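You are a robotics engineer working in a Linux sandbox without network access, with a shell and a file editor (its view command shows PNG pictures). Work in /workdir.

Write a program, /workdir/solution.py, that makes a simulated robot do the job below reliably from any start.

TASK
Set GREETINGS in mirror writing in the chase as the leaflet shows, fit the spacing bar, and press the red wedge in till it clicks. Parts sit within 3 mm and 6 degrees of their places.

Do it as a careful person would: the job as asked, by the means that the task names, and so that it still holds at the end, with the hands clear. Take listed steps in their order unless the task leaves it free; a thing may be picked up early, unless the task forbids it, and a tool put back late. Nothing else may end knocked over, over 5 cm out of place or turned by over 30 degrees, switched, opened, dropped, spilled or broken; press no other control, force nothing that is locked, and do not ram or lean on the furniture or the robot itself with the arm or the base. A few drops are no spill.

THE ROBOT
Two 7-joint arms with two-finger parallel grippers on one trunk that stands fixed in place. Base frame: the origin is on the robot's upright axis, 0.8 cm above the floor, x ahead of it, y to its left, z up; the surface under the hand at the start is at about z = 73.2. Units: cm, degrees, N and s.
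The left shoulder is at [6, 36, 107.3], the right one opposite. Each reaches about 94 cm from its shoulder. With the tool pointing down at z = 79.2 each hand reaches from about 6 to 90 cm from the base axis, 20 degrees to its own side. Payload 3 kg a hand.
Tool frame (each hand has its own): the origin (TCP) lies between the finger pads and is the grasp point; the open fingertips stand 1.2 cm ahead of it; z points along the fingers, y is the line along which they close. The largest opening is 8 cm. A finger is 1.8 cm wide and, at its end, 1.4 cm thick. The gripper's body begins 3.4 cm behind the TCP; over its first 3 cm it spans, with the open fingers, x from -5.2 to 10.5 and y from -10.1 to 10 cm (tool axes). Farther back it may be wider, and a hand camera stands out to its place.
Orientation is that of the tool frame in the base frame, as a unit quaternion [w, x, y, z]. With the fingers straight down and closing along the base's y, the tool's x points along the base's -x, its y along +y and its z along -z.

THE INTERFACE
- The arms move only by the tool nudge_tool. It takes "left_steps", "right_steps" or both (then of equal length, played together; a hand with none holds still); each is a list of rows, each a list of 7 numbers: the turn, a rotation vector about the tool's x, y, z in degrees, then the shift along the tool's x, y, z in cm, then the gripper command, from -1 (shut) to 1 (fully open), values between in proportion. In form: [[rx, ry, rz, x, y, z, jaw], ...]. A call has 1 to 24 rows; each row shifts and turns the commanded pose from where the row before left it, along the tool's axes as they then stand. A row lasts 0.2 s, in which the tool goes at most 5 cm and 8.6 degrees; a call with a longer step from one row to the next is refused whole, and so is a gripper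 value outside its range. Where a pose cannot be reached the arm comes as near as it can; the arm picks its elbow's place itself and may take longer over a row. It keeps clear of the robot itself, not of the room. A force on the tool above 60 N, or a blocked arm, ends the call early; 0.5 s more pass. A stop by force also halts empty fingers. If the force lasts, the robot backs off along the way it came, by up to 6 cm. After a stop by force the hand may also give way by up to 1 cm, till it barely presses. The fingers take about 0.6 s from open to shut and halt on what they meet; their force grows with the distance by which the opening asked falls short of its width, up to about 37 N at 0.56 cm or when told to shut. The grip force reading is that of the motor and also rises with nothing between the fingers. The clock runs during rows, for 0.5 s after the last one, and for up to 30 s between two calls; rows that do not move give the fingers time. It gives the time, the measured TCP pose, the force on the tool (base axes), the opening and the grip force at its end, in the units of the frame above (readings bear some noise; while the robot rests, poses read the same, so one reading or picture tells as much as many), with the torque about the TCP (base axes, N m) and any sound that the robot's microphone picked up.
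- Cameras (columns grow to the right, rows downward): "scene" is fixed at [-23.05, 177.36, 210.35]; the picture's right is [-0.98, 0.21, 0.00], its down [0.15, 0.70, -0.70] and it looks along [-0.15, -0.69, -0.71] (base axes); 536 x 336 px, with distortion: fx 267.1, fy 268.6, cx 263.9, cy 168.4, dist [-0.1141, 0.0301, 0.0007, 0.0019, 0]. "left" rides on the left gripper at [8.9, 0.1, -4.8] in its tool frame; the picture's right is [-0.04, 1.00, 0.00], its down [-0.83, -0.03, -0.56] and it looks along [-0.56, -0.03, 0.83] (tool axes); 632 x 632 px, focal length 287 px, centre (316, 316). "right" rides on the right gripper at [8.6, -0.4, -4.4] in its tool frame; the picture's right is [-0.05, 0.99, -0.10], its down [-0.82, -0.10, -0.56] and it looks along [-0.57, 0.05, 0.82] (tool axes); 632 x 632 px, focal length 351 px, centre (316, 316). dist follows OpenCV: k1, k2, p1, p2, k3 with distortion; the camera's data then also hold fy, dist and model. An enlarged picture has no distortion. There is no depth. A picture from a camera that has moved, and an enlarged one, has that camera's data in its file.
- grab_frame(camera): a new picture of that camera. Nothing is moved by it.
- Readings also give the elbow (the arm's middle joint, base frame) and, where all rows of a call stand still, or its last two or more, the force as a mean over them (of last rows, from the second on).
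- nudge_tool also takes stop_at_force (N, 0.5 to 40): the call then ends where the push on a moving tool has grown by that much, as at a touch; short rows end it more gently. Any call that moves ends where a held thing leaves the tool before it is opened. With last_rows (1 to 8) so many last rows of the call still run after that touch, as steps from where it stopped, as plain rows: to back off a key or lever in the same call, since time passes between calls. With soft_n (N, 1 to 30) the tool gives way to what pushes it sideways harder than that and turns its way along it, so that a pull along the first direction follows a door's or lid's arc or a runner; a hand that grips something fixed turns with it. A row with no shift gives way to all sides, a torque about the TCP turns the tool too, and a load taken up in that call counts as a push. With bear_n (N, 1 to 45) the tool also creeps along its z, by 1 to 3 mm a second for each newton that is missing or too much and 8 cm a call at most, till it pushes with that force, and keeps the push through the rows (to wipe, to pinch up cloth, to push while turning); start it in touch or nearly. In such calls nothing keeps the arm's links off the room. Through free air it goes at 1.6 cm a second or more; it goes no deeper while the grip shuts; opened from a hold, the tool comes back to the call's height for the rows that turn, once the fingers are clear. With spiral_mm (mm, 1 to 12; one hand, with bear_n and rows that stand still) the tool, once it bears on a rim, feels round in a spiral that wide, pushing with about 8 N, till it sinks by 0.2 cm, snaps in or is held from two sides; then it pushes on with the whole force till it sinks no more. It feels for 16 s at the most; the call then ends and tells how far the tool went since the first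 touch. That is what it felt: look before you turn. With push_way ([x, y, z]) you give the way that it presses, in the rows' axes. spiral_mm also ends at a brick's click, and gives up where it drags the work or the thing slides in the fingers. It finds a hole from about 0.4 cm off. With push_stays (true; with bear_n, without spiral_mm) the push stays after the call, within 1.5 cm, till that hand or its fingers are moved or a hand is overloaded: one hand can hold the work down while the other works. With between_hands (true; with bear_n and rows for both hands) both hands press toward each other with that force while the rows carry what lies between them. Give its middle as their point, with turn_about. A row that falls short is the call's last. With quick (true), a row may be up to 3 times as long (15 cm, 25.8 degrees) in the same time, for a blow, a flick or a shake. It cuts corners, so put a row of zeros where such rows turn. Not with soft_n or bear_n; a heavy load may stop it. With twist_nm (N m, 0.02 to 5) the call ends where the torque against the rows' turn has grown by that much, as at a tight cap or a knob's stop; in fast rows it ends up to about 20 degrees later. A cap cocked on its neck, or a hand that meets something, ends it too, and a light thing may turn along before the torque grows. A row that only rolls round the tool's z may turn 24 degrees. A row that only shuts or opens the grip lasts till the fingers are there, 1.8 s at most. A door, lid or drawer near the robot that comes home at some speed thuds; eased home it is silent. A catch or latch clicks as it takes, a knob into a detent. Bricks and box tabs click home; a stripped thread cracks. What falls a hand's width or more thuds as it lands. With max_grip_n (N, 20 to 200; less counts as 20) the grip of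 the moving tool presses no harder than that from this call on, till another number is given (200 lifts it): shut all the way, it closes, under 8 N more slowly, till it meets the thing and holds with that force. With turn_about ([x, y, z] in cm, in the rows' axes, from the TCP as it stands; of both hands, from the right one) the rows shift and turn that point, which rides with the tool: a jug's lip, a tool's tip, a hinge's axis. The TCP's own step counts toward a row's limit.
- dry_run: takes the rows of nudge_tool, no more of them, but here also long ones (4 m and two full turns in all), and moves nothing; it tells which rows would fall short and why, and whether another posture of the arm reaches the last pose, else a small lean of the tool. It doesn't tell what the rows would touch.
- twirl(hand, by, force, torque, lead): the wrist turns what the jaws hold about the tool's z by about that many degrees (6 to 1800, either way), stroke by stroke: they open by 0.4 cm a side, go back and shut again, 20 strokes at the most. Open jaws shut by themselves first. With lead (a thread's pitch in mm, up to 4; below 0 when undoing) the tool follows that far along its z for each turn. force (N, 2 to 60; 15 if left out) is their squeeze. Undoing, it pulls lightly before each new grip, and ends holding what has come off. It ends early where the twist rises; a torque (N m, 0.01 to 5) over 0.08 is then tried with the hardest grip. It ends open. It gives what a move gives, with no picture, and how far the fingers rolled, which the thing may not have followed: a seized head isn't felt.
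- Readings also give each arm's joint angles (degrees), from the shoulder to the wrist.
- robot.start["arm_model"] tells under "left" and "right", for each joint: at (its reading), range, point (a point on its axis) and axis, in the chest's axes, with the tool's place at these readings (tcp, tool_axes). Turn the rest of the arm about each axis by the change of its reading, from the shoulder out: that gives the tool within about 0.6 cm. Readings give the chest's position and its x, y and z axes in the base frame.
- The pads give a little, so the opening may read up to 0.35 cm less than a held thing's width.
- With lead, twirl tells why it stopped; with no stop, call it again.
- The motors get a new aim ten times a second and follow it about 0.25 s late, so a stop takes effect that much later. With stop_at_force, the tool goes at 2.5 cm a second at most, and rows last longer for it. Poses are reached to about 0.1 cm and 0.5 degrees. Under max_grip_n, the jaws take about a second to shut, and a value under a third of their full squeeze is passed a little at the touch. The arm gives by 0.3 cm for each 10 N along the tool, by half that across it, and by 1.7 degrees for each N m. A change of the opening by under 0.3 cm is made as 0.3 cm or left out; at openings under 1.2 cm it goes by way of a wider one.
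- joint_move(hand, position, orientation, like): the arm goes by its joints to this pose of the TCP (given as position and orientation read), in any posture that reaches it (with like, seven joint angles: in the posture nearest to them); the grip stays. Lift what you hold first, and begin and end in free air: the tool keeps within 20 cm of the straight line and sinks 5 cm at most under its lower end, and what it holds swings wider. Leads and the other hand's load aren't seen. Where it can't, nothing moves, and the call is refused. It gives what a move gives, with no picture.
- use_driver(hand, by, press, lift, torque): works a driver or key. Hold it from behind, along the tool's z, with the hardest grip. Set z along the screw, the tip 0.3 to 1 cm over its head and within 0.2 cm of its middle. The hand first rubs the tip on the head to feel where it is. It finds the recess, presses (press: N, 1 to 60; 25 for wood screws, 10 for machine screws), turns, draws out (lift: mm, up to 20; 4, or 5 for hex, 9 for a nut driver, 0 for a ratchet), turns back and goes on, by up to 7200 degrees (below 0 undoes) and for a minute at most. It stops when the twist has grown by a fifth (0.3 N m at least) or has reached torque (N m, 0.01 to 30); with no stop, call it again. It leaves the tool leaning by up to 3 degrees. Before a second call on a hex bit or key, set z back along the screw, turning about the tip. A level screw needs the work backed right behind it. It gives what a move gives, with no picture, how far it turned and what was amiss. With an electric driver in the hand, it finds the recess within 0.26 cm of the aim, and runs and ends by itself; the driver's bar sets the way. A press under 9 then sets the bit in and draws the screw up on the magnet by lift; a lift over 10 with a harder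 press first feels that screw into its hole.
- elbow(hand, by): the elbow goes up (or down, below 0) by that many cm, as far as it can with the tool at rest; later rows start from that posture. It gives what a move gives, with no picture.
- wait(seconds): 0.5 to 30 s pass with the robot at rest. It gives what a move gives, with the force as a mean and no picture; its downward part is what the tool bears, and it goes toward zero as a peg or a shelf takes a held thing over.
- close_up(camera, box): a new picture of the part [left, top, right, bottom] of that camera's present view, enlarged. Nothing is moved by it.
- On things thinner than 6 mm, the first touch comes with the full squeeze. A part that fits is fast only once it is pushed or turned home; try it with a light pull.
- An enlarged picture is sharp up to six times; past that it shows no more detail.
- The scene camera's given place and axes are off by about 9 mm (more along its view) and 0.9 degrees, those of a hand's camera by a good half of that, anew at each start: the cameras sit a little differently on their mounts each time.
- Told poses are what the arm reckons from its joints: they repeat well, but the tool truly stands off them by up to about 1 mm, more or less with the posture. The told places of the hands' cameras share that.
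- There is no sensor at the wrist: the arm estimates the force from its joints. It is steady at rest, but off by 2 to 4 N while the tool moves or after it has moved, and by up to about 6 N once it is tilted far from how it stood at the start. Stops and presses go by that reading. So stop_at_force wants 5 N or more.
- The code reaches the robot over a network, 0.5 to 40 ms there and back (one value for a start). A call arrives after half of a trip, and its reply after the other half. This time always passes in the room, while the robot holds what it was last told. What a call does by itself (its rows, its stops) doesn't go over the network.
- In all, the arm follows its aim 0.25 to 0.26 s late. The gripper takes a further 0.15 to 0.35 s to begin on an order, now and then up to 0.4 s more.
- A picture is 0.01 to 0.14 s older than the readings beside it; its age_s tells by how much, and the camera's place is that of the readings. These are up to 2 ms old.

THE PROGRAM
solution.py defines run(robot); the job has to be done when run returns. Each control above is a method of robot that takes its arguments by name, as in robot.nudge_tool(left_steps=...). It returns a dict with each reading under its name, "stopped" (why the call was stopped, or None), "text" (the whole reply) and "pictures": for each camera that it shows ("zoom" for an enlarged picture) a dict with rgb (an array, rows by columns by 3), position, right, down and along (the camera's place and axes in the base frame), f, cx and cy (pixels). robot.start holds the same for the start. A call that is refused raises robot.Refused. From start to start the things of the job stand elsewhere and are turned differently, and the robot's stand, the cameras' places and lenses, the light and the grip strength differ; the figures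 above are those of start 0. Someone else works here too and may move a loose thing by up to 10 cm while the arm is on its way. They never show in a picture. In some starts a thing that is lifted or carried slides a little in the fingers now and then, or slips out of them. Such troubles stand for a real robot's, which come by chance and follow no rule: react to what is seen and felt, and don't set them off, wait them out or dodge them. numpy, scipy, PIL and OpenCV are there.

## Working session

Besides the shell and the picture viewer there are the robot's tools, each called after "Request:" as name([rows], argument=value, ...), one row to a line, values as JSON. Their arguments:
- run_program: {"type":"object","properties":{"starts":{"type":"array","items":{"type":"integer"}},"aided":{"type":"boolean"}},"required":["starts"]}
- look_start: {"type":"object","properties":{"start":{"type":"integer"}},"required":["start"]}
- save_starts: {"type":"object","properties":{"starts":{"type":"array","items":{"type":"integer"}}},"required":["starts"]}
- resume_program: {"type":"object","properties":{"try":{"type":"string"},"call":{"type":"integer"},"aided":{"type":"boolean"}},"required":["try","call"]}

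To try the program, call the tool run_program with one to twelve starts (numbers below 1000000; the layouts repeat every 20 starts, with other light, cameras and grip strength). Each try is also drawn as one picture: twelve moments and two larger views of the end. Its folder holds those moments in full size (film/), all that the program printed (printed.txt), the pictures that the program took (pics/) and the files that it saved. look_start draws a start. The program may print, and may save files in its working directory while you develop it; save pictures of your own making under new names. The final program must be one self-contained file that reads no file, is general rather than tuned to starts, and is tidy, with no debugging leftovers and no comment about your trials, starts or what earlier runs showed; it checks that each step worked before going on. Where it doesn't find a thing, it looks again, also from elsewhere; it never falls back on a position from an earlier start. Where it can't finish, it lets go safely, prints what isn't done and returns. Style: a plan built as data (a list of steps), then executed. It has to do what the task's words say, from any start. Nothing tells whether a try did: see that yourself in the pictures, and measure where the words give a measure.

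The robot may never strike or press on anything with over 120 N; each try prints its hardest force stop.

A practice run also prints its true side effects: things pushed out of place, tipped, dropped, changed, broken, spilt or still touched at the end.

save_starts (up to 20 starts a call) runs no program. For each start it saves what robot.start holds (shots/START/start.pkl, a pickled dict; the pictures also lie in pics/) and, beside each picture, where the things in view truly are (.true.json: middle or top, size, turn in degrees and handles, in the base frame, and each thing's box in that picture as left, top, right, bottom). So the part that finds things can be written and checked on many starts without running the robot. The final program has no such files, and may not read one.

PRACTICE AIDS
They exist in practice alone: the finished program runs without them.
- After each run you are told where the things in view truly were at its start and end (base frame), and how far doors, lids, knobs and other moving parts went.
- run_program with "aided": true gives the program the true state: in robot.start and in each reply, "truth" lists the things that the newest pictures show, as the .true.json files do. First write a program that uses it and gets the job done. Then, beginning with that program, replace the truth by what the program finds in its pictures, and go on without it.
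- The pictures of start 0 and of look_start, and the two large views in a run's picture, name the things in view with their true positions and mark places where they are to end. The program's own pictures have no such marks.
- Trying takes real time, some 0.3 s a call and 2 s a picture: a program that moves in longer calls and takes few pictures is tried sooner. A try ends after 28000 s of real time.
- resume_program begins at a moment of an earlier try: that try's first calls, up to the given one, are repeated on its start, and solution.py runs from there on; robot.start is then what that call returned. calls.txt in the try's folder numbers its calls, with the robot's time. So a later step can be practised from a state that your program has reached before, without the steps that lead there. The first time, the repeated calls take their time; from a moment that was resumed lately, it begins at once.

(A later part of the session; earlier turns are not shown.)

View /workdir/out/m0.jpg

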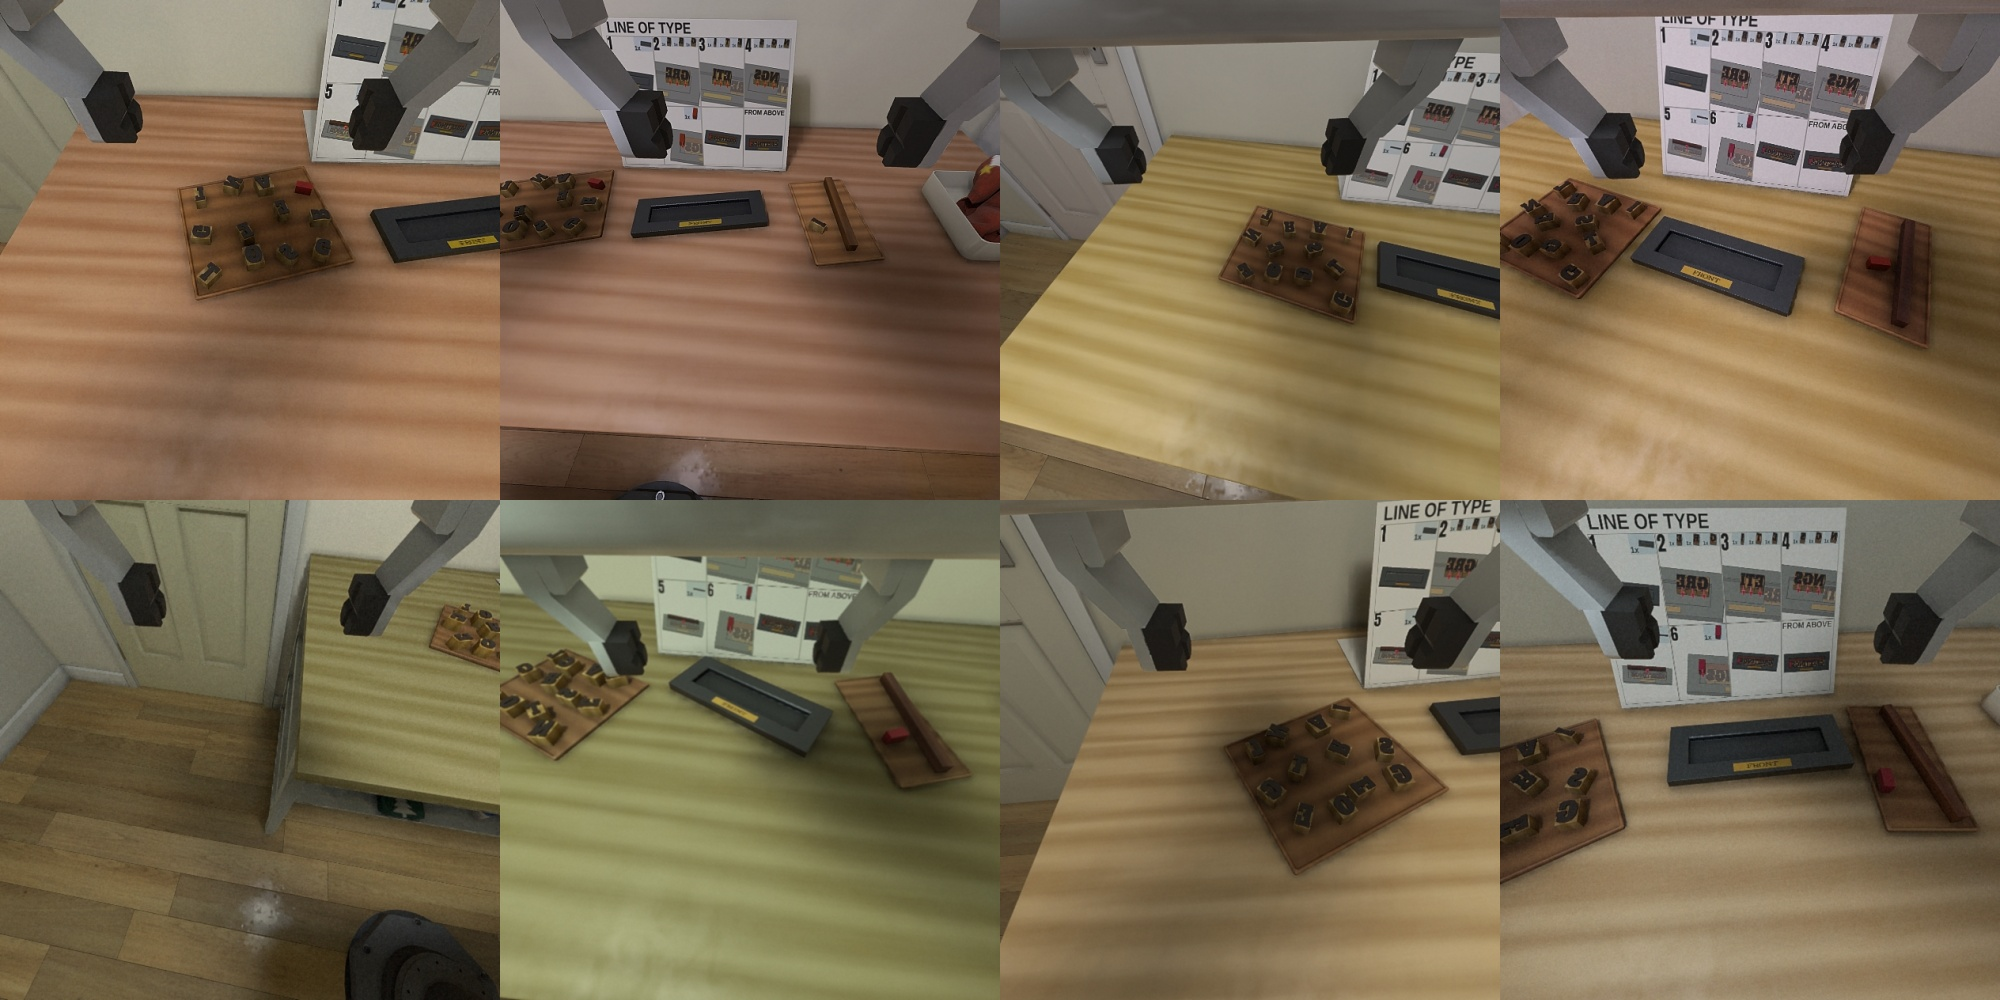

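```bash
cd /workdir; cat > dev/base.py <<'E'
import numpy as np, cv2, pickle
from scipy.spatial.transform import Rotation as Rot

def rot_of(q): return Rot.from_quat([q[1],q[2],q[3],q[0]]).as_matrix()
DOWN=np.diag([-1.,1,-1])
def pose_R(yaw,pitch=0.):
    return Rot.from_euler('z',yaw,degrees=True).as_matrix()@Rot.from_euler('y',pitch,degrees=True).as_matrix()@DOWN
class Arm:
    def __init__(s,robot,side):
        s.r=robot; s.side=side; s.jaw=1.; s.sync(robot.start)
    def sync(s,d):
        s.p=np.array(d[s.side+'_position'],float); s.R=rot_of(d[s.side+'_orientation'])
    def rows(s,p,R,step=4.5,turn=8.):
        p=np.array(p,float)
        rv=Rot.from_matrix(s.R.T@R).as_rotvec(degrees=True)
        n=int(max(1,np.ceil(np.linalg.norm(p-s.p)/step),np.ceil(np.linalg.norm(rv)/turn)))
        out=[];Rc=s.R
        for i in range(n):
            out.append([*map(float,rv/n),*map(float,Rc.T@(p-s.p)/n),s.jaw]); Rc=Rc@Rot.from_rotvec(rv/n,degrees=True).as_matrix()
        s.p=p;s.R=R
        return out
    def go(s,p,R=None,step=4.5,**k):
        rows=s.rows(p,s.R if R is None else R,step)
        for i in range(0,len(rows),24):
            d=s.r.nudge_tool(**{s.side+'_steps':rows[i:i+24]},**k)
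        print(s.side,'go',np.round(p,2),'->',d[s.side+'_position'],d['stopped'],d[s.side+'_joint angles'], 'rot err',Rot.from_matrix(s.R.T@rot_of(d[s.side+'_orientation'])).as_rotvec(degrees=True).round(2))
        return d
def project(pic,P):
    d=np.asarray(P,float)-pic['position']
    z=d@pic['along']
    return np.stack([pic['cx']+pic['f']*(d@pic['right'])/z,pic['cy']+pic['f']*(d@pic['down'])/z],-1)
def zoom(robot,cam,pic,P,half):
    u=project(pic,P); z=(np.asarray(P)-pic['position'])@pic['along']; h=half*pic['f']/z
    box=[int(np.clip(v,0,632)) for v in (u[0]-h,u[1]-h,u[0]+h,u[1]+h)]
    return robot.close_up(camera=cam,box=box)
E
cat dev/base.py > solution.py; cat >> solution.py <<'E'
def run(robot):
    L=Arm(robot,'left');Rr=Arm(robot,'right')
    print(robot.start.get('truth'))
    d=Rr.go([68,-16,98],pose_R(0,-28))
    print(d['text'], d.keys(), d['pictures'].keys())
    d=robot.grab_frame(camera='right');print(d['text'])
    for b in ([100,100,330,330],[300,100,530,330],[100,280,330,510],[300,280,530,510]):
        d=robot.close_up(camera='right',box=b)
    print(d['text'],{k:(v if k!='rgb' else v.shape) for k,v in d['pictures']['zoom'].items()})
    d=Rr.go([72,-14.5,86],pose_R(0,34))
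    d=robot.grab_frame(camera='right');pic=d['pictures']['right']
    zoom(robot,'right',pic,[67.6,-14.5,74],15)
    zoom(robot,'right',pic,[67.6,-5,74],5)
    zoom(robot,'right',pic,[67.6,-24,74],5)
    d=Rr.go([70,-40,86],pose_R(0,20))
    d=robot.grab_frame(camera='right');pic=d['pictures']['right']
    zoom(robot,'right',pic,[68.5,-38.1,74.6],3)
    d=L.go([77,18,88],pose_R(0,34))
    d=robot.grab_frame(camera='left');pic=d['pictures']['left']
    zoom(robot,'left',pic,[73,18,75],13)
    zoom(robot,'left',pic,[70,13,75],6)
E
```

```text
(no output)
```

Request:
run_program(starts=[0], aided=true)

```text
start 0: the program ran to its end; ended at 9 s after 18 calls; force stops 0; side effects: none; picture: runs/002_start0/film.png
truly, at the start (base frame, cm): type chase middle [67.6, -14.5, 74.1], turned -91.0 degrees; letter g block middle [72.4, 20.9, 74.8], turned 16.0 degrees; letter r block middle [66.1, 11.3, 74.8], turned 167.0 degrees; letter e block middle [70.4, 10.6, 74.8], turned -125.0 degrees; letter e block middle [67.9, 27.9, 74.8], turned 16.0 degrees; letter t block middle [67.2, 15.9, 74.8], turned 69.0 degrees; letter i block middle [78.9, 8.0, 74.8], turned 20.0 degrees; letter n block middle [75.3, 24.8, 74.8], turned 144.0 degrees; letter g block middle [80.5, 20.8, 74.8], turned 114.0 degrees; letter s block middle [72.5, 15.0, 74.8], turned -13.0 degrees; spacing bar middle [68.1, -43.7, 74.6], turned -12.0 degrees; red wedge middle [68.5, -38.1, 74.6], turned 109.0 degrees; letter o block middle [66.8, 22.6, 74.9], turned -102.0 degrees; type tray middle [73.1, 18.6, 73.6], turned -102.0 degrees; letter a block middle [79.5, 14.6, 74.8], turned 81.0 degrees; furniture tray middle [68.7, -41.6, 73.6], turned -115.0 degrees
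truly, at the end (base frame, cm): type chase middle [67.6, -14.5, 74.1], turned -91.0 degrees; letter g block middle [72.4, 20.9, 74.8], turned 16.0 degrees; letter r block middle [66.1, 11.3, 74.8], turned 167.0 degrees; letter e block middle [70.4, 10.6, 74.8], turned -125.0 degrees; letter e block middle [67.9, 27.9, 74.8], turned 16.0 degrees; letter t block middle [67.2, 15.9, 74.8], turned 69.0 degrees; letter i block middle [78.9, 8.0, 74.8], turned 20.0 degrees; letter n block middle [75.3, 24.8, 74.8], turned 144.0 degrees; letter g block middle [80.5, 20.8, 74.8], turned 114.0 degrees; letter s block middle [72.5, 15.0, 74.8], turned -13.0 degrees; spacing bar middle [68.1, -43.7, 74.6], turned -12.0 degrees; red wedge middle [68.5, -38.1, 74.6], turned 109.0 degrees; furniture tray middle [68.7, -41.6, 73.6], turned -115.0 degrees; type tray middle [73.1, 18.6, 73.6], turned -102.0 degrees; letter a block middle [79.5, 14.6, 74.8], turned 81.0 degrees; letter o block middle [66.8, 22.6, 74.9], turned -102.0 degrees
ilt': 0, 'foot_top_z': [73.6, 76.1]}, {'name': 'type tray', 'centre': [73.1, 18.6, 73.6], 'size': [23.2, 22.3, 0.8], 'yaw': -102.0, 'tilt': 0, 'foot_top_z': [73.2, 74.1]}, {'name': 'letter a block', 'centre': [79.5, 14.6, 74.8], 'size': [3.1, 3.4, 2.4], 'yaw': 81.0, 'tilt': 0, 'foot_top_z': [73.6, 76.0]}, {'name': 'furniture tray', 'centre': [68.7, -41.6, 73.6], 'size': [12.5, 25.4, 0.8], 'yaw': -115.0, 'tilt': 0, 'foot_top_z': [73.2, 74.0]}]
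right go [ 68 -16  98] -> [68.02, -16.01, 97.92] None [14.5, 15.4, 2.6, 121.5, -27.5, 18.3, 41.3] rot err [-0.08  0.34  0.14]
t: 1.5
left_position: [52.58, 17.81, 98.5]
left_orientation: [0.0, -0.001, 1.0, -0.001]
left_ft_force: [-0.2, 1.6, -0.6]
left_torque: [-0.24, 0.11, -0.02]
left_gripper_width: 8.0
left_finger_force: 0.0
left_joint angles: [17.0, -1.7, 4.4, 134.3, 0.2, 47.3, 21.2]
left_elbow: [12.79, 33.3, 139.11]
right_position: [68.02, -16.01, 97.92]
right_orientation: [0.239, 0.001, 0.971, 0.001]
right_ft_force: [-0.3, -0.1, -2.0]
right_torque: [0.01, -0.08, 0.0]
right_gripper_width: 8.0
right_finger_force: 0.0
right_joint angles: [14.5, 15.4, 2.6, 121.5, -27.5, 18.3, 41.3]
right_elbow: [21.7, -31.5, 135.6]
right joints allow a turn about the tool's z of: [140.0, -270.0]
chest position: [0.02, 0.01, 107.3]
chest axes: [[1.0, 0.0002, -0.0001], [-0.0002, 1.0, -0.0001], [0.0001, 0.0001, 1.0]] dict_keys(['stopped', 'text', 't', 'left_position', 'left_orientation', 'left_ft_force', 'left_torque', 'left_gripper_width', 'left_finger_force', 'left_joint angles', 'left_elbow', 'right_position', 'right_orientation', 'right_ft_force', 'right_torque', 'right_gripper_width', 'right_finger_force', 'right_joint angles', 'right_elbow', "right joints allow a turn about the tool's z of", 'chest position', 'chest axes', 'truth', 'pictures']) dict_keys([])
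taken
2.75 times; it has an f, cx and cy of its own {'position': array([ 58.32, -16.33,  97.87]), 'right': array([1.000e-04, 9.932e-01, 1.156e-01]), 'down': array([ 0.4669, -0.1023,  0.8784]), 'along': array([ 0.8843,  0.0539, -0.4638]), 'f': 964.6, 'cx': 44.0, 'cy': 98.9, 'age_s': 0.036, 'rgb': (632, 632, 3)}
right go [ 72.  -14.5  86. ] -> [71.67, -14.6, 86.41] None [11.4, 71.2, 11.9, 33.4, -1.9, 106.0, 18.3] rot err [ 0.08 -2.53  0.14]
right go [ 70 -40  86] -> [69.64, -40.07, 86.38] None [-8.5, 40.0, 6.3, 88.9, -5.2, 69.2, -0.4] rot err [-0.11 -2.28 -0.02]
left go [77 18 88] -> [73.48, 17.96, 89.55] None [12.1, 71.4, 2.8, 27.4, 4.1, 109.3, 14.1] rot err [ 0.03 -5.15 -0.11]
```

```bash
cd /workdir; ls runs/002_start0 runs/002_start0/pics; cat runs/002_start0/calls.txt; cat > dev/mont.py <<'E'
import sys, cv2, numpy as np
# usage: mont.py out cols size rot files...
out,cols,size,rot=sys.argv[1],int(sys.argv[2]),int(sys.argv[3]),int(sys.argv[4])
ims=[]
for f in sys.argv[5:]:
    im=cv2.imread(f)
    if rot: im=np.ascontiguousarray(im[::-1,::-1])
    s=size/max(im.shape[:2]); im=cv2.resize(im,None,fx=s,fy=s,interpolation=cv2.INTER_AREA if s<1 else cv2.INTER_CUBIC)
    cv2.putText(im,f.split('/')[-1][:-4],(3,12),0,0.45,(255,255,0),1)
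    ims.append(im)
H=max(i.shape[0] for i in ims);W=max(i.shape[1] for i in ims)
ims=[np.pad(i,((0,H-i.shape[0]),(0,W-i.shape[1]),(0,0))) for i in ims]
while len(ims)%cols: ims.append(np.zeros_like(ims[0]))
cv2.imwrite(out,np.vstack([np.hstack(ims[i:i+cols]) for i in range(0,len(ims),cols)]))
E
F=$(ls runs/002_start0/pics/*.png | grep -v 000_); python3 dev/mont.py out/a.jpg 3 632 1 $(echo $F | cut -d' ' -f1-6);  python3 dev/mont.py out/b.jpg 3 632 1 $(echo $F | cut -d' ' -f7-)
```

```text
runs/002_start0:
calls.txt
film
film.png
pics
printed.txt
solution.py

runs/002_start0/pics:
000_left.json
000_left.png
000_right.json
000_right.png
000_scene.json
000_scene.png
002_right.json
002_right.png
003_zoom.json
003_zoom.png
004_zoom.json
004_zoom.png
005_zoom.json
005_zoom.png
006_zoom.json
006_zoom.png
008_right.json
008_right.png
009_zoom.json
009_zoom.png
010_zoom.json
010_zoom.png
011_zoom.json
011_zoom.png
014_right.json
014_right.png
015_zoom.json
015_zoom.png
017_left.json
017_left.png
018_zoom.json
018_zoom.png
019_zoom.json
019_zoom.png
1 1.5 s nudge_tool
2 1.6 s grab_frame
3 1.6 s close_up
4 1.6 s close_up
5 1.7 s close_up
6 1.7 s close_up
7 4.1 s nudge_tool
8 4.1 s grab_frame
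9 4.2 s close_up
10 4.2 s close_up
11 4.3 s close_up
12 6.3 s nudge_tool
13 6.3 s grab_frame
14 6.3 s close_up
15 8.8 s nudge_tool
16 8.8 s grab_frame
17 8.9 s close_up
18 8.9 s close_up
```

View /workdir/out/a.jpg

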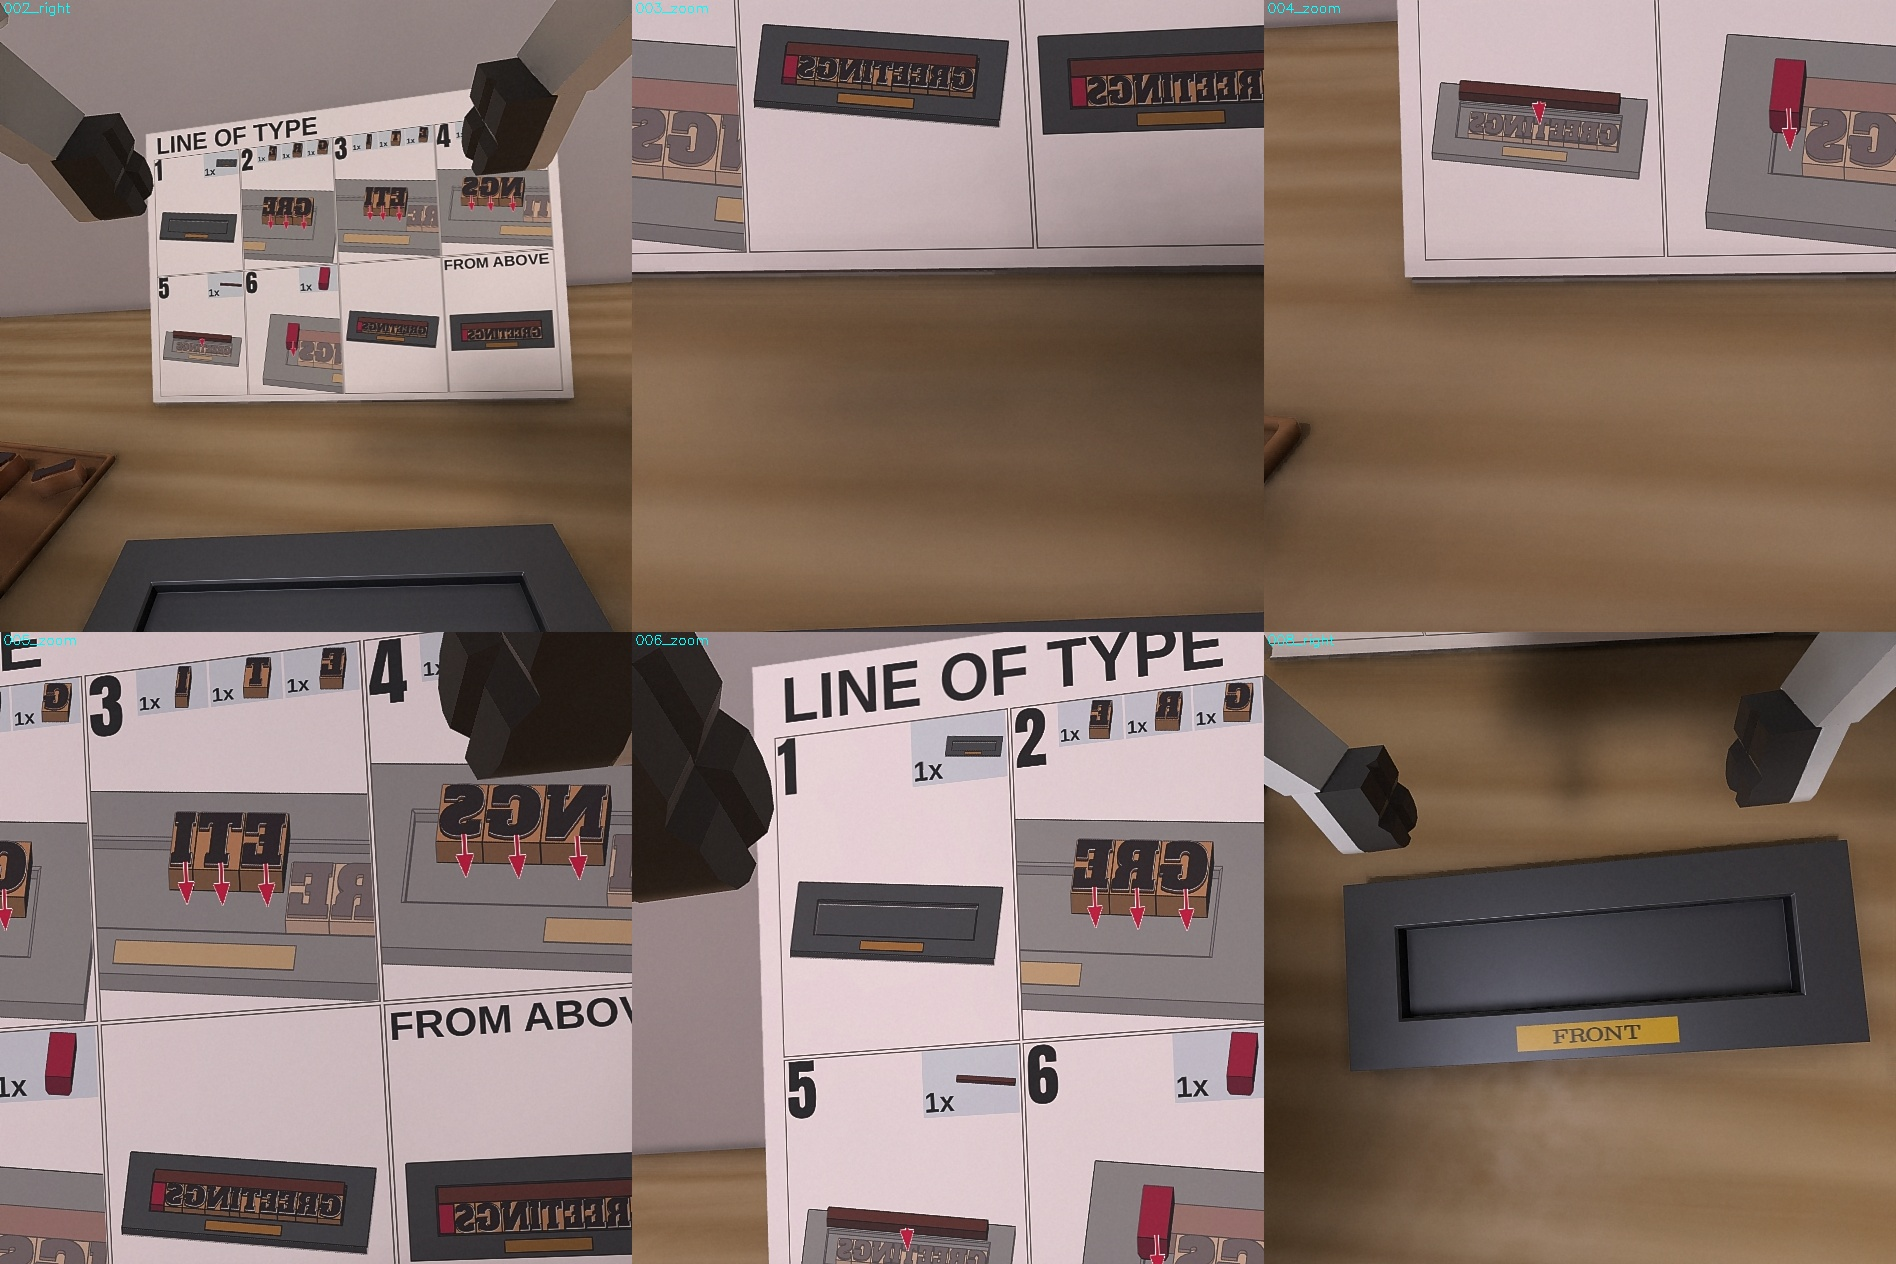

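View /workdir/out/b.jpg

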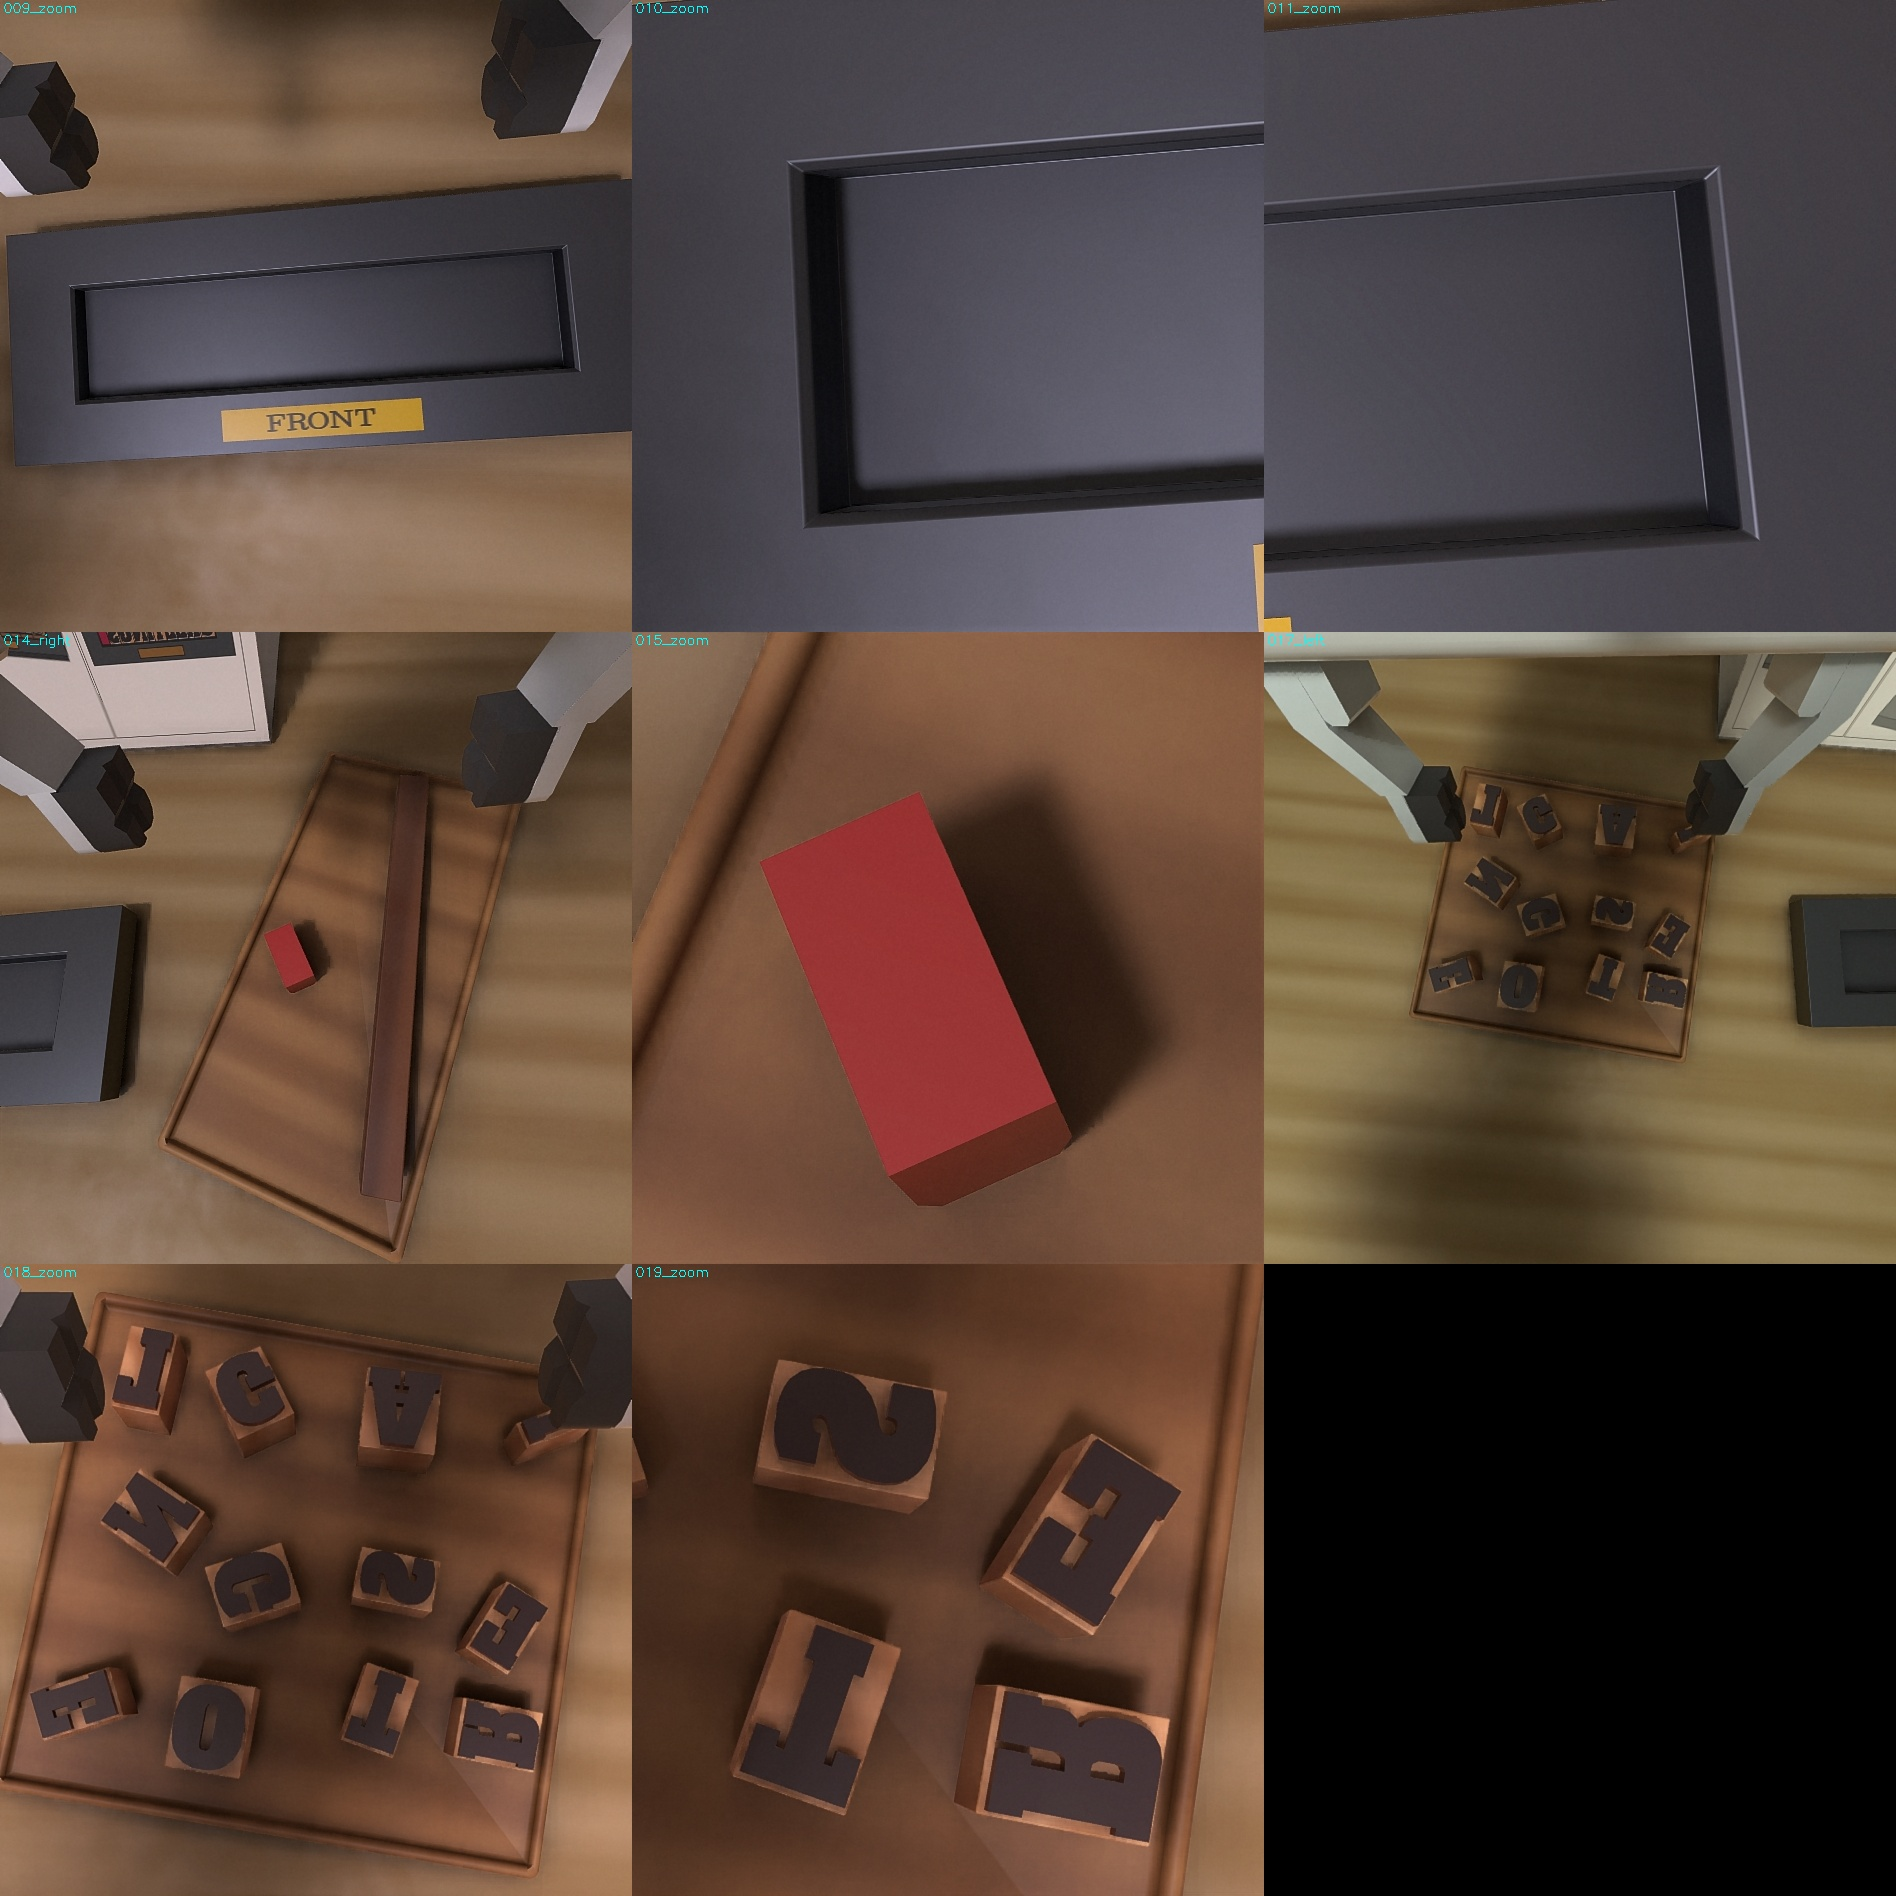

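View /workdir/runs/002_start0/film.png

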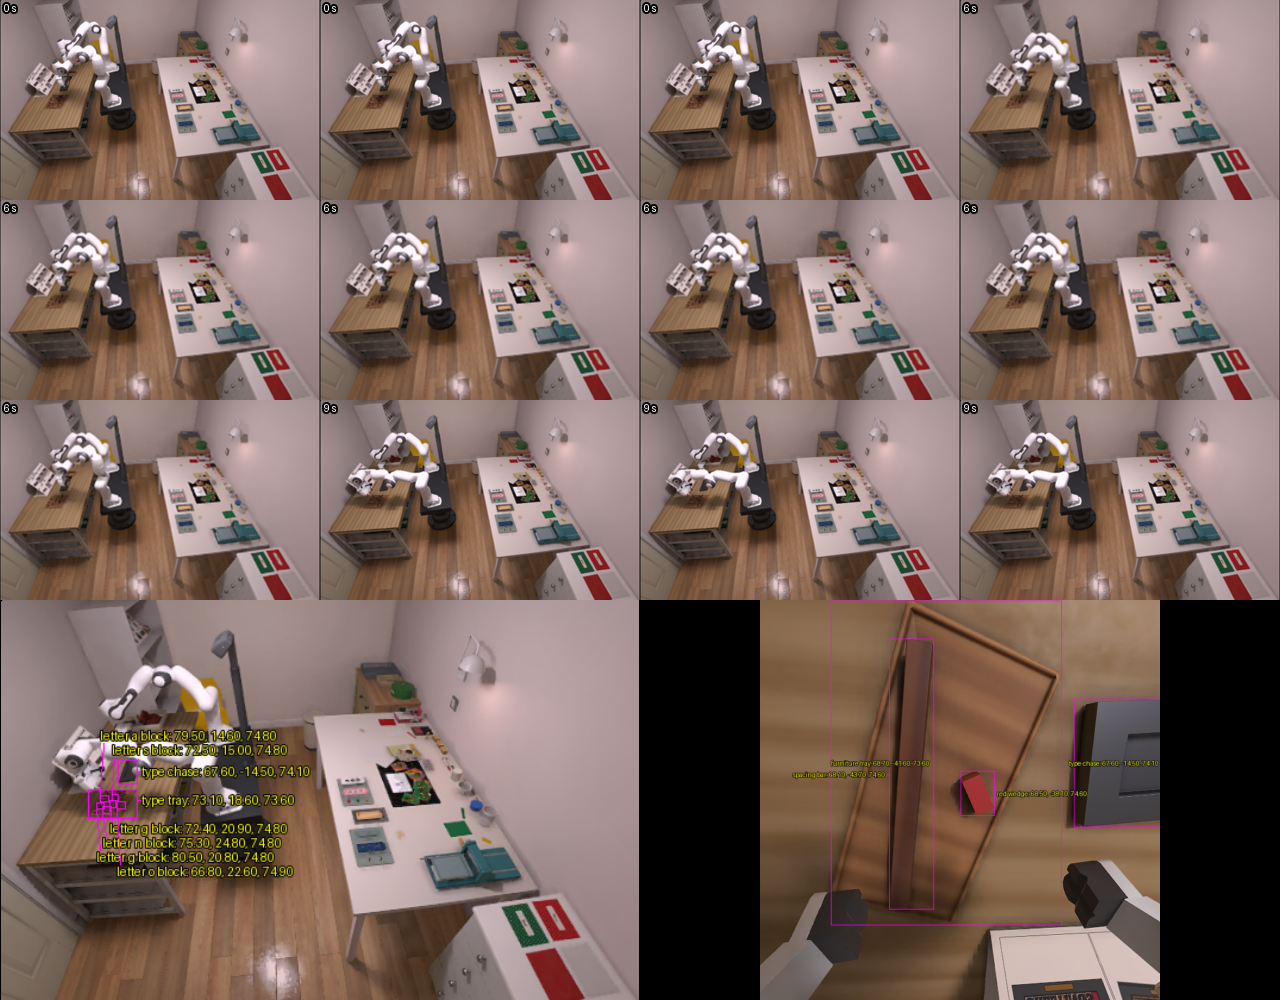

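Request:
save_starts(starts=[20,21,22,23,24,25,26,27,28,29,30,31,32,33,34,35,36,37,38,39])

```text
shots/20: start.pkl, pics/000_scene.true.json, pics/000_right.true.json, pics/000_left.true.json
shots/21: start.pkl, pics/000_scene.true.json, pics/000_right.true.json, pics/000_left.true.json
shots/22: start.pkl, pics/000_scene.true.json, pics/000_right.true.json, pics/000_left.true.json
shots/23: start.pkl, pics/000_scene.true.json, pics/000_right.true.json, pics/000_left.true.json
shots/24: start.pkl, pics/000_scene.true.json, pics/000_right.true.json, pics/000_left.true.json
shots/25: start.pkl, pics/000_scene.true.json, pics/000_right.true.json, pics/000_left.true.json
shots/26: start.pkl, pics/000_scene.true.json, pics/000_right.true.json, pics/000_left.true.json
shots/27: start.pkl, pics/000_scene.true.json, pics/000_right.true.json, pics/000_left.true.json
shots/28: start.pkl, pics/000_scene.true.json, pics/000_right.true.json, pics/000_left.true.json
shots/29: start.pkl, pics/000_scene.true.json, pics/000_right.true.json, pics/000_left.true.json
shots/30: start.pkl, pics/000_scene.true.json, pics/000_right.true.json, pics/000_left.true.json
shots/31: start.pkl, pics/000_scene.true.json, pics/000_right.true.json, pics/000_left.true.json
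shots/32: start.pkl, pics/000_scene.true.json, pics/000_right.true.json, pics/000_left.true.json
shots/33: start.pkl, pics/000_scene.true.json, pics/000_right.true.json, pics/000_left.true.json
shots/34: start.pkl, pics/000_scene.true.json, pics/000_right.true.json, pics/000_left.true.json
shots/35: start.pkl, pics/000_scene.true.json, pics/000_right.true.json, pics/000_left.true.json
shots/36: start.pkl, pics/000_scene.true.json, pics/000_right.true.json, pics/000_left.true.json
shots/37: start.pkl, pics/000_scene.true.json, pics/000_right.true.json, pics/000_left.true.json
shots/38: start.pkl, pics/000_scene.true.json, pics/000_right.true.json, pics/000_left.true.json
shots/39: start.pkl, pics/000_scene.true.json, pics/000_right.true.json, pics/000_left.true.json
```

```bash
cd /workdir; cat > dev/summ2.py <<'E'
import pickle, json, numpy as np, cv2
def things(s):
    T={}
    for c in ['scene','left','right']:
        for t in json.load(open(f'shots/{s}/pics/000_{c}.true.json'))['things']:
            T[(t['name'],tuple(t['centre']))]=t
    return list(T.values())
if __name__=='__main__':
  for l in range(20):
    for s in (l,l+20):
        d=pickle.load(open(f'shots/{s}/start.pkl','rb'))
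        T=things(s)
        ch=[t for t in T if t['name']=='type chase'][0]
        far=[]
        for t in T:
            if ('letter' in t['name'] and t['name'][7] in 'gretins') or t['name'] in('spacing bar','red wedge'):
                c=t['centre']; r=np.hypot(c[0]-6,abs(c[1])-36)
                far.append((round(r,1),t['name'][7] if 'letter' in t['name'] else t['name'][-3:]))
        print(s,ch['centre'],ch['yaw'],ch['size'][0],' '.join(f'{b}{a}' for a,b in sorted(far)[::-1][:3]),[t['name'] for t in T if t['tilt']],[c for c in ('left','right') if 'dist' in d['pictures'][c]],set(t['name'] for t in T if not any(k in t['name'] for k in ('letter','type','bar','wedge','tray'))) or '')
E
python3 dev/summ2.py
```

```text
0 [67.6, -14.5, 74.1] -91.0 27.7 i78.1 g76.0 n70.2 [] [] 
20 [67.6, -14.5, 74.1] -91.0 27.7 i78.1 g76.0 n70.2 [] [] 
1 [73.9, -14.0, 74.3] -79.0 26.9 dge79.1 n76.3 r73.2 [] [] 
21 [73.9, -14.0, 74.3] -79.0 26.9 dge79.1 n76.3 r73.2 [] [] 
2 [66.9, -17.9, 74.5] -112.0 27.7 i80.9 r79.4 n75.6 [] [] 
22 [66.9, -17.9, 74.5] -112.0 27.7 i80.8 r79.5 n75.6 [] [] 
3 [75.0, -29.3, 74.9] -127.0 29.1 g84.5 i80.8 g80.6 [] [] 
23 [75.0, -29.3, 74.9] -127.0 29.1 g84.5 i80.8 g80.6 [] [] 
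4 [78.0, -19.3, 74.7] -82.0 29.3 i76.9 bar71.2 s70.7 [] [] 
24 [78.0, -19.3, 74.7] -82.0 29.3 i76.9 bar71.2 s70.7 [] [] 
5 [72.1, -14.6, 75.2] -80.0 27.8 i80.9 g77.9 r73.1 [] [] 
25 [72.1, -14.7, 75.2] -80.0 27.8 i80.9 g77.9 r73.1 [] [] 
6 [69.6, -16.6, 74.1] -99.0 29.3 i82.9 g79.9 r78.7 [] [] 
26 [69.6, -16.6, 74.1] -99.0 29.3 i82.9 g79.9 r78.7 [] [] 
7 [68.9, -19.9, 75.0] -104.0 26.8 i74.2 t70.7 n68.6 [] [] 
27 [68.9, -19.8, 75.0] -104.0 26.8 i74.2 t70.7 n68.6 [] [] 
8 [75.1, 2.4, 73.9] -100.0 27.4 bar75.9 dge70.8 i68.6 [] [] 
28 [75.1, 2.3, 73.9] -100.0 27.4 bar75.9 dge70.7 i68.6 [] [] 
9 [76.2, -18.0, 75.0] -73.0 29.5 i82.5 g78.6 t77.3 [] [] 
29 [76.2, -18.0, 75.0] -73.0 29.5 i82.5 g78.6 t77.3 [] [] 
10 [66.3, -18.1, 75.6] -69.0 28.3 i78.0 e71.9 bar69.1 [] [] 
30 [66.3, -18.1, 75.6] -69.0 28.3 i78.0 e71.9 bar69.1 [] [] 
11 [63.6, -5.5, 75.5] -75.0 29.0 i66.8 bar65.2 t65.0 [] [] 
31 [63.6, -5.5, 75.5] -75.0 29.0 i66.8 bar65.2 t65.0 [] [] 
12 [56.1, -14.7, 74.1] -136.0 27.0 i66.5 n63.1 t60.0 [] [] 
32 [56.1, -14.7, 74.1] -136.0 27.0 i66.5 n63.1 t60.0 [] [] 
13 [71.6, -19.3, 74.5] -80.0 27.7 i72.3 g70.2 s68.1 [] [] 
33 [71.6, -19.3, 74.5] -80.0 27.7 i72.3 g70.2 s68.1 [] [] 
14 [66.3, -5.9, 74.2] -90.0 28.3 i78.9 n76.2 s70.2 [] [] 
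34 [66.3, -5.9, 74.2] -90.0 28.3 i78.9 n76.2 s70.2 [] [] 
15 [80.2, -28.1, 75.4] -85.0 26.8 i85.1 g82.7 t77.7 [] [] 
35 [80.2, -28.1, 75.4] -85.0 26.8 i85.1 g82.7 t77.7 [] [] 
16 [67.9, -20.6, 74.4] -83.0 28.1 i72.6 n69.1 e66.6 [] [] 
36 [67.9, -20.6, 74.4] -83.0 28.1 i72.6 n69.1 e66.6 [] [] 
17 [63.3, -10.2, 74.8] -96.0 27.0 i68.8 g67.4 g63.0 [] [] 
37 [63.3, -10.2, 74.8] -96.0 27.0 i68.8 g67.4 g63.0 [] [] 
18 [65.7, -22.7, 75.6] -87.0 27.6 i78.4 g72.5 t70.6 [] [] 
38 [65.7, -22.7, 75.6] -87.0 27.6 i78.4 g72.5 t70.6 [] [] 
19 [63.1, -19.3, 75.3] -65.0 28.7 i80.0 e74.6 g73.6 [] [] 
39 [63.1, -19.3, 75.3] -65.0 28.7 i80.0 e74.6 g73.6 [] [] 
```

```bash
cd /workdir; cat > dev/ratios.py <<'E'
import sys; sys.path.insert(0,'dev')
from summ2 import things
import numpy as np
from scipy.optimize import linprog
obs=[];keys=[]
for s in range(20):
    for t in things(s):
        n=t['name']
        if ('letter' in n and n[7] in 'gretins') or n in('spacing bar','red wedge','type chase'):
            for k in range(3):
                key=(n,k) if not('letter' in n and k>0) else ('letter',k)
                if key not in keys: keys.append(key)
                obs.append((s,keys.index(key),t['size'][k]))
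N=20+len(keys);A=[];b=[]
for s,k,v in obs:
    r=np.zeros(N);r[s]=1;r[20+k]=1
    A+= [r,-r]; b+=[np.log(v+.0505),-np.log(v-.0505)]
eq=np.zeros((1,N));eq[0,20+keys.index(('type chase',0))]=1
for i in range(N):
    c=np.zeros(N);c[i]=1
    lo=linprog(c,A,b,eq,[np.log(28.0)],bounds=(None,None));hi=linprog(-c,A,b,eq,[np.log(28.0)],bounds=(None,None))
    print(i if i<20 else keys[i-20],np.exp(lo.fun).round(4),np.exp(-hi.fun).round(4),end=' | ' if i<19 else '\n')
E
python3 dev/ratios.py; fc-list | wc -l; python3 -c "import matplotlib; print(matplotlib.__version__)"; pip list 2>/dev/null | head -40
```

```text
0 0.9875 0.9908 | 1 0.9592 0.9625 | 2 0.9875 0.9908 | 3 1.0375 1.0411 | 4 1.0446 1.0482 | 5 0.9911 0.9947 | 6 1.0446 1.0482 | 7 0.9553 0.9589 | 8 0.9768 0.9804 | 9 1.052 1.0554 | 10 1.0089 1.0125 | 11 1.0339 1.0375 | 12 0.9625 0.9661 | 13 0.9875 0.9911 | 14 1.0089 1.0124 | 15 0.9553 0.9584 | 16 1.0018 1.0054 | 17 0.9625 0.9661 | 18 0.9839 0.9875 | 19 1.0232 1.0268
('type chase', 0) 28.0 28.0
('type chase', 1) 10.5926 10.6457
('type chase', 2) 1.7281 1.7474
('letter g block', 0) 2.6052 2.6271
('letter', 1) 3.2787 3.2917
('letter', 2) 2.2427 2.2656
('letter r block', 0) 2.3965 2.4245
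('letter e block', 0) 2.0254 2.0324
('letter t block', 0) 2.1925 2.2306
('letter i block', 0) 1.1557 1.165
('letter n block', 0) 2.7947 2.8159
('letter s block', 0) 2.0934 2.1304
('spacing bar', 0) 21.6506 21.7206
('spacing bar', 1) 1.7281 1.7474
('spacing bar', 2) 1.9287 1.937
('red wedge', 0) 1.5412 1.5645
('red wedge', 1) 3.088 3.1116
('red wedge', 2) 2.0254 2.0324
0bash: fc-list: command not found
Traceback (most recent call last):
  File "<string>", line 1, in <module>
    import matplotlib; print(matplotlib.__version__)
    ^^^^^^^^^^^^^^^^^
ModuleNotFoundError: No module named 'matplotlib'
```

```bash
cd /workdir; cat dev/base.py > solution.py; cat >> solution.py <<'E'
def run(robot):
    L=Arm(robot,'left');Rr=Arm(robot,'right')
    def show(d,tag): print(tag,d['t'],d['right_position'],d['right_ft_force'],d['right_gripper_width'],d['right_finger_force'],d['stopped'])
    d=robot.dry_run(left_steps=[[0,0,0,-35,0,22,1],[0,0,170,0,0,0,1]]);print(d)
    d=robot.dry_run(left_steps=[[0,0,0,-15,0,22,1]]);print(d)
    Rr.jaw=-.2
    Rr.go([55,-10,95],pose_R(0))
    d=L.go([55,12,96],pose_R(-90,-35))
    d=robot.grab_frame(camera='left');pic=d['pictures']['left']
    zoom(robot,'left',pic,[55,-10,95.5],3.5)
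    Rr.go([55,-10,95],pose_R(90))
    zoom(robot,'left',pic,[55,-10,95.5],4.5)
    Rr.jaw=-1
    d=Rr.go([55,-10,95],pose_R(90));show(d,'shut')
    zoom(robot,'left',pic,[55,-10,95.5],4.5)
    L.go([50,30,100],pose_R(0))
    def touch(x,y,z,yaw):
        Rr.go([x,y,80],pose_R(yaw))
        show(Rr.go([x,y,z+1.6]),'above')
        for i in range(8):
            d=robot.nudge_tool(right_steps=Rr.rows([x,y,z+1.5-i*.1],Rr.R)); show(d,'cmd %.2f'%Rr.p[2])
        show(Rr.go([x,y,80]),'up')
    touch(55,-14,73.2,90)
    touch(71.5,-14,74.9,0)
    touch(67.6,-14.5,73.7,0)
    Rr.go([67.6,-14.5,75.4])
    for i in range(12):
        d=robot.nudge_tool(right_steps=Rr.rows([69.0+i*.15,-14.5,75.4],Rr.R)); show(d,'cmd %.2f'%Rr.p[0])
    print(d['text'])
    Rr.go([68.6,-14.5,75.4])
    Rr.go([68.6,-14.5,85.4])
    robot.grab_frame(camera='right')
E
```

```text
(no output)
```

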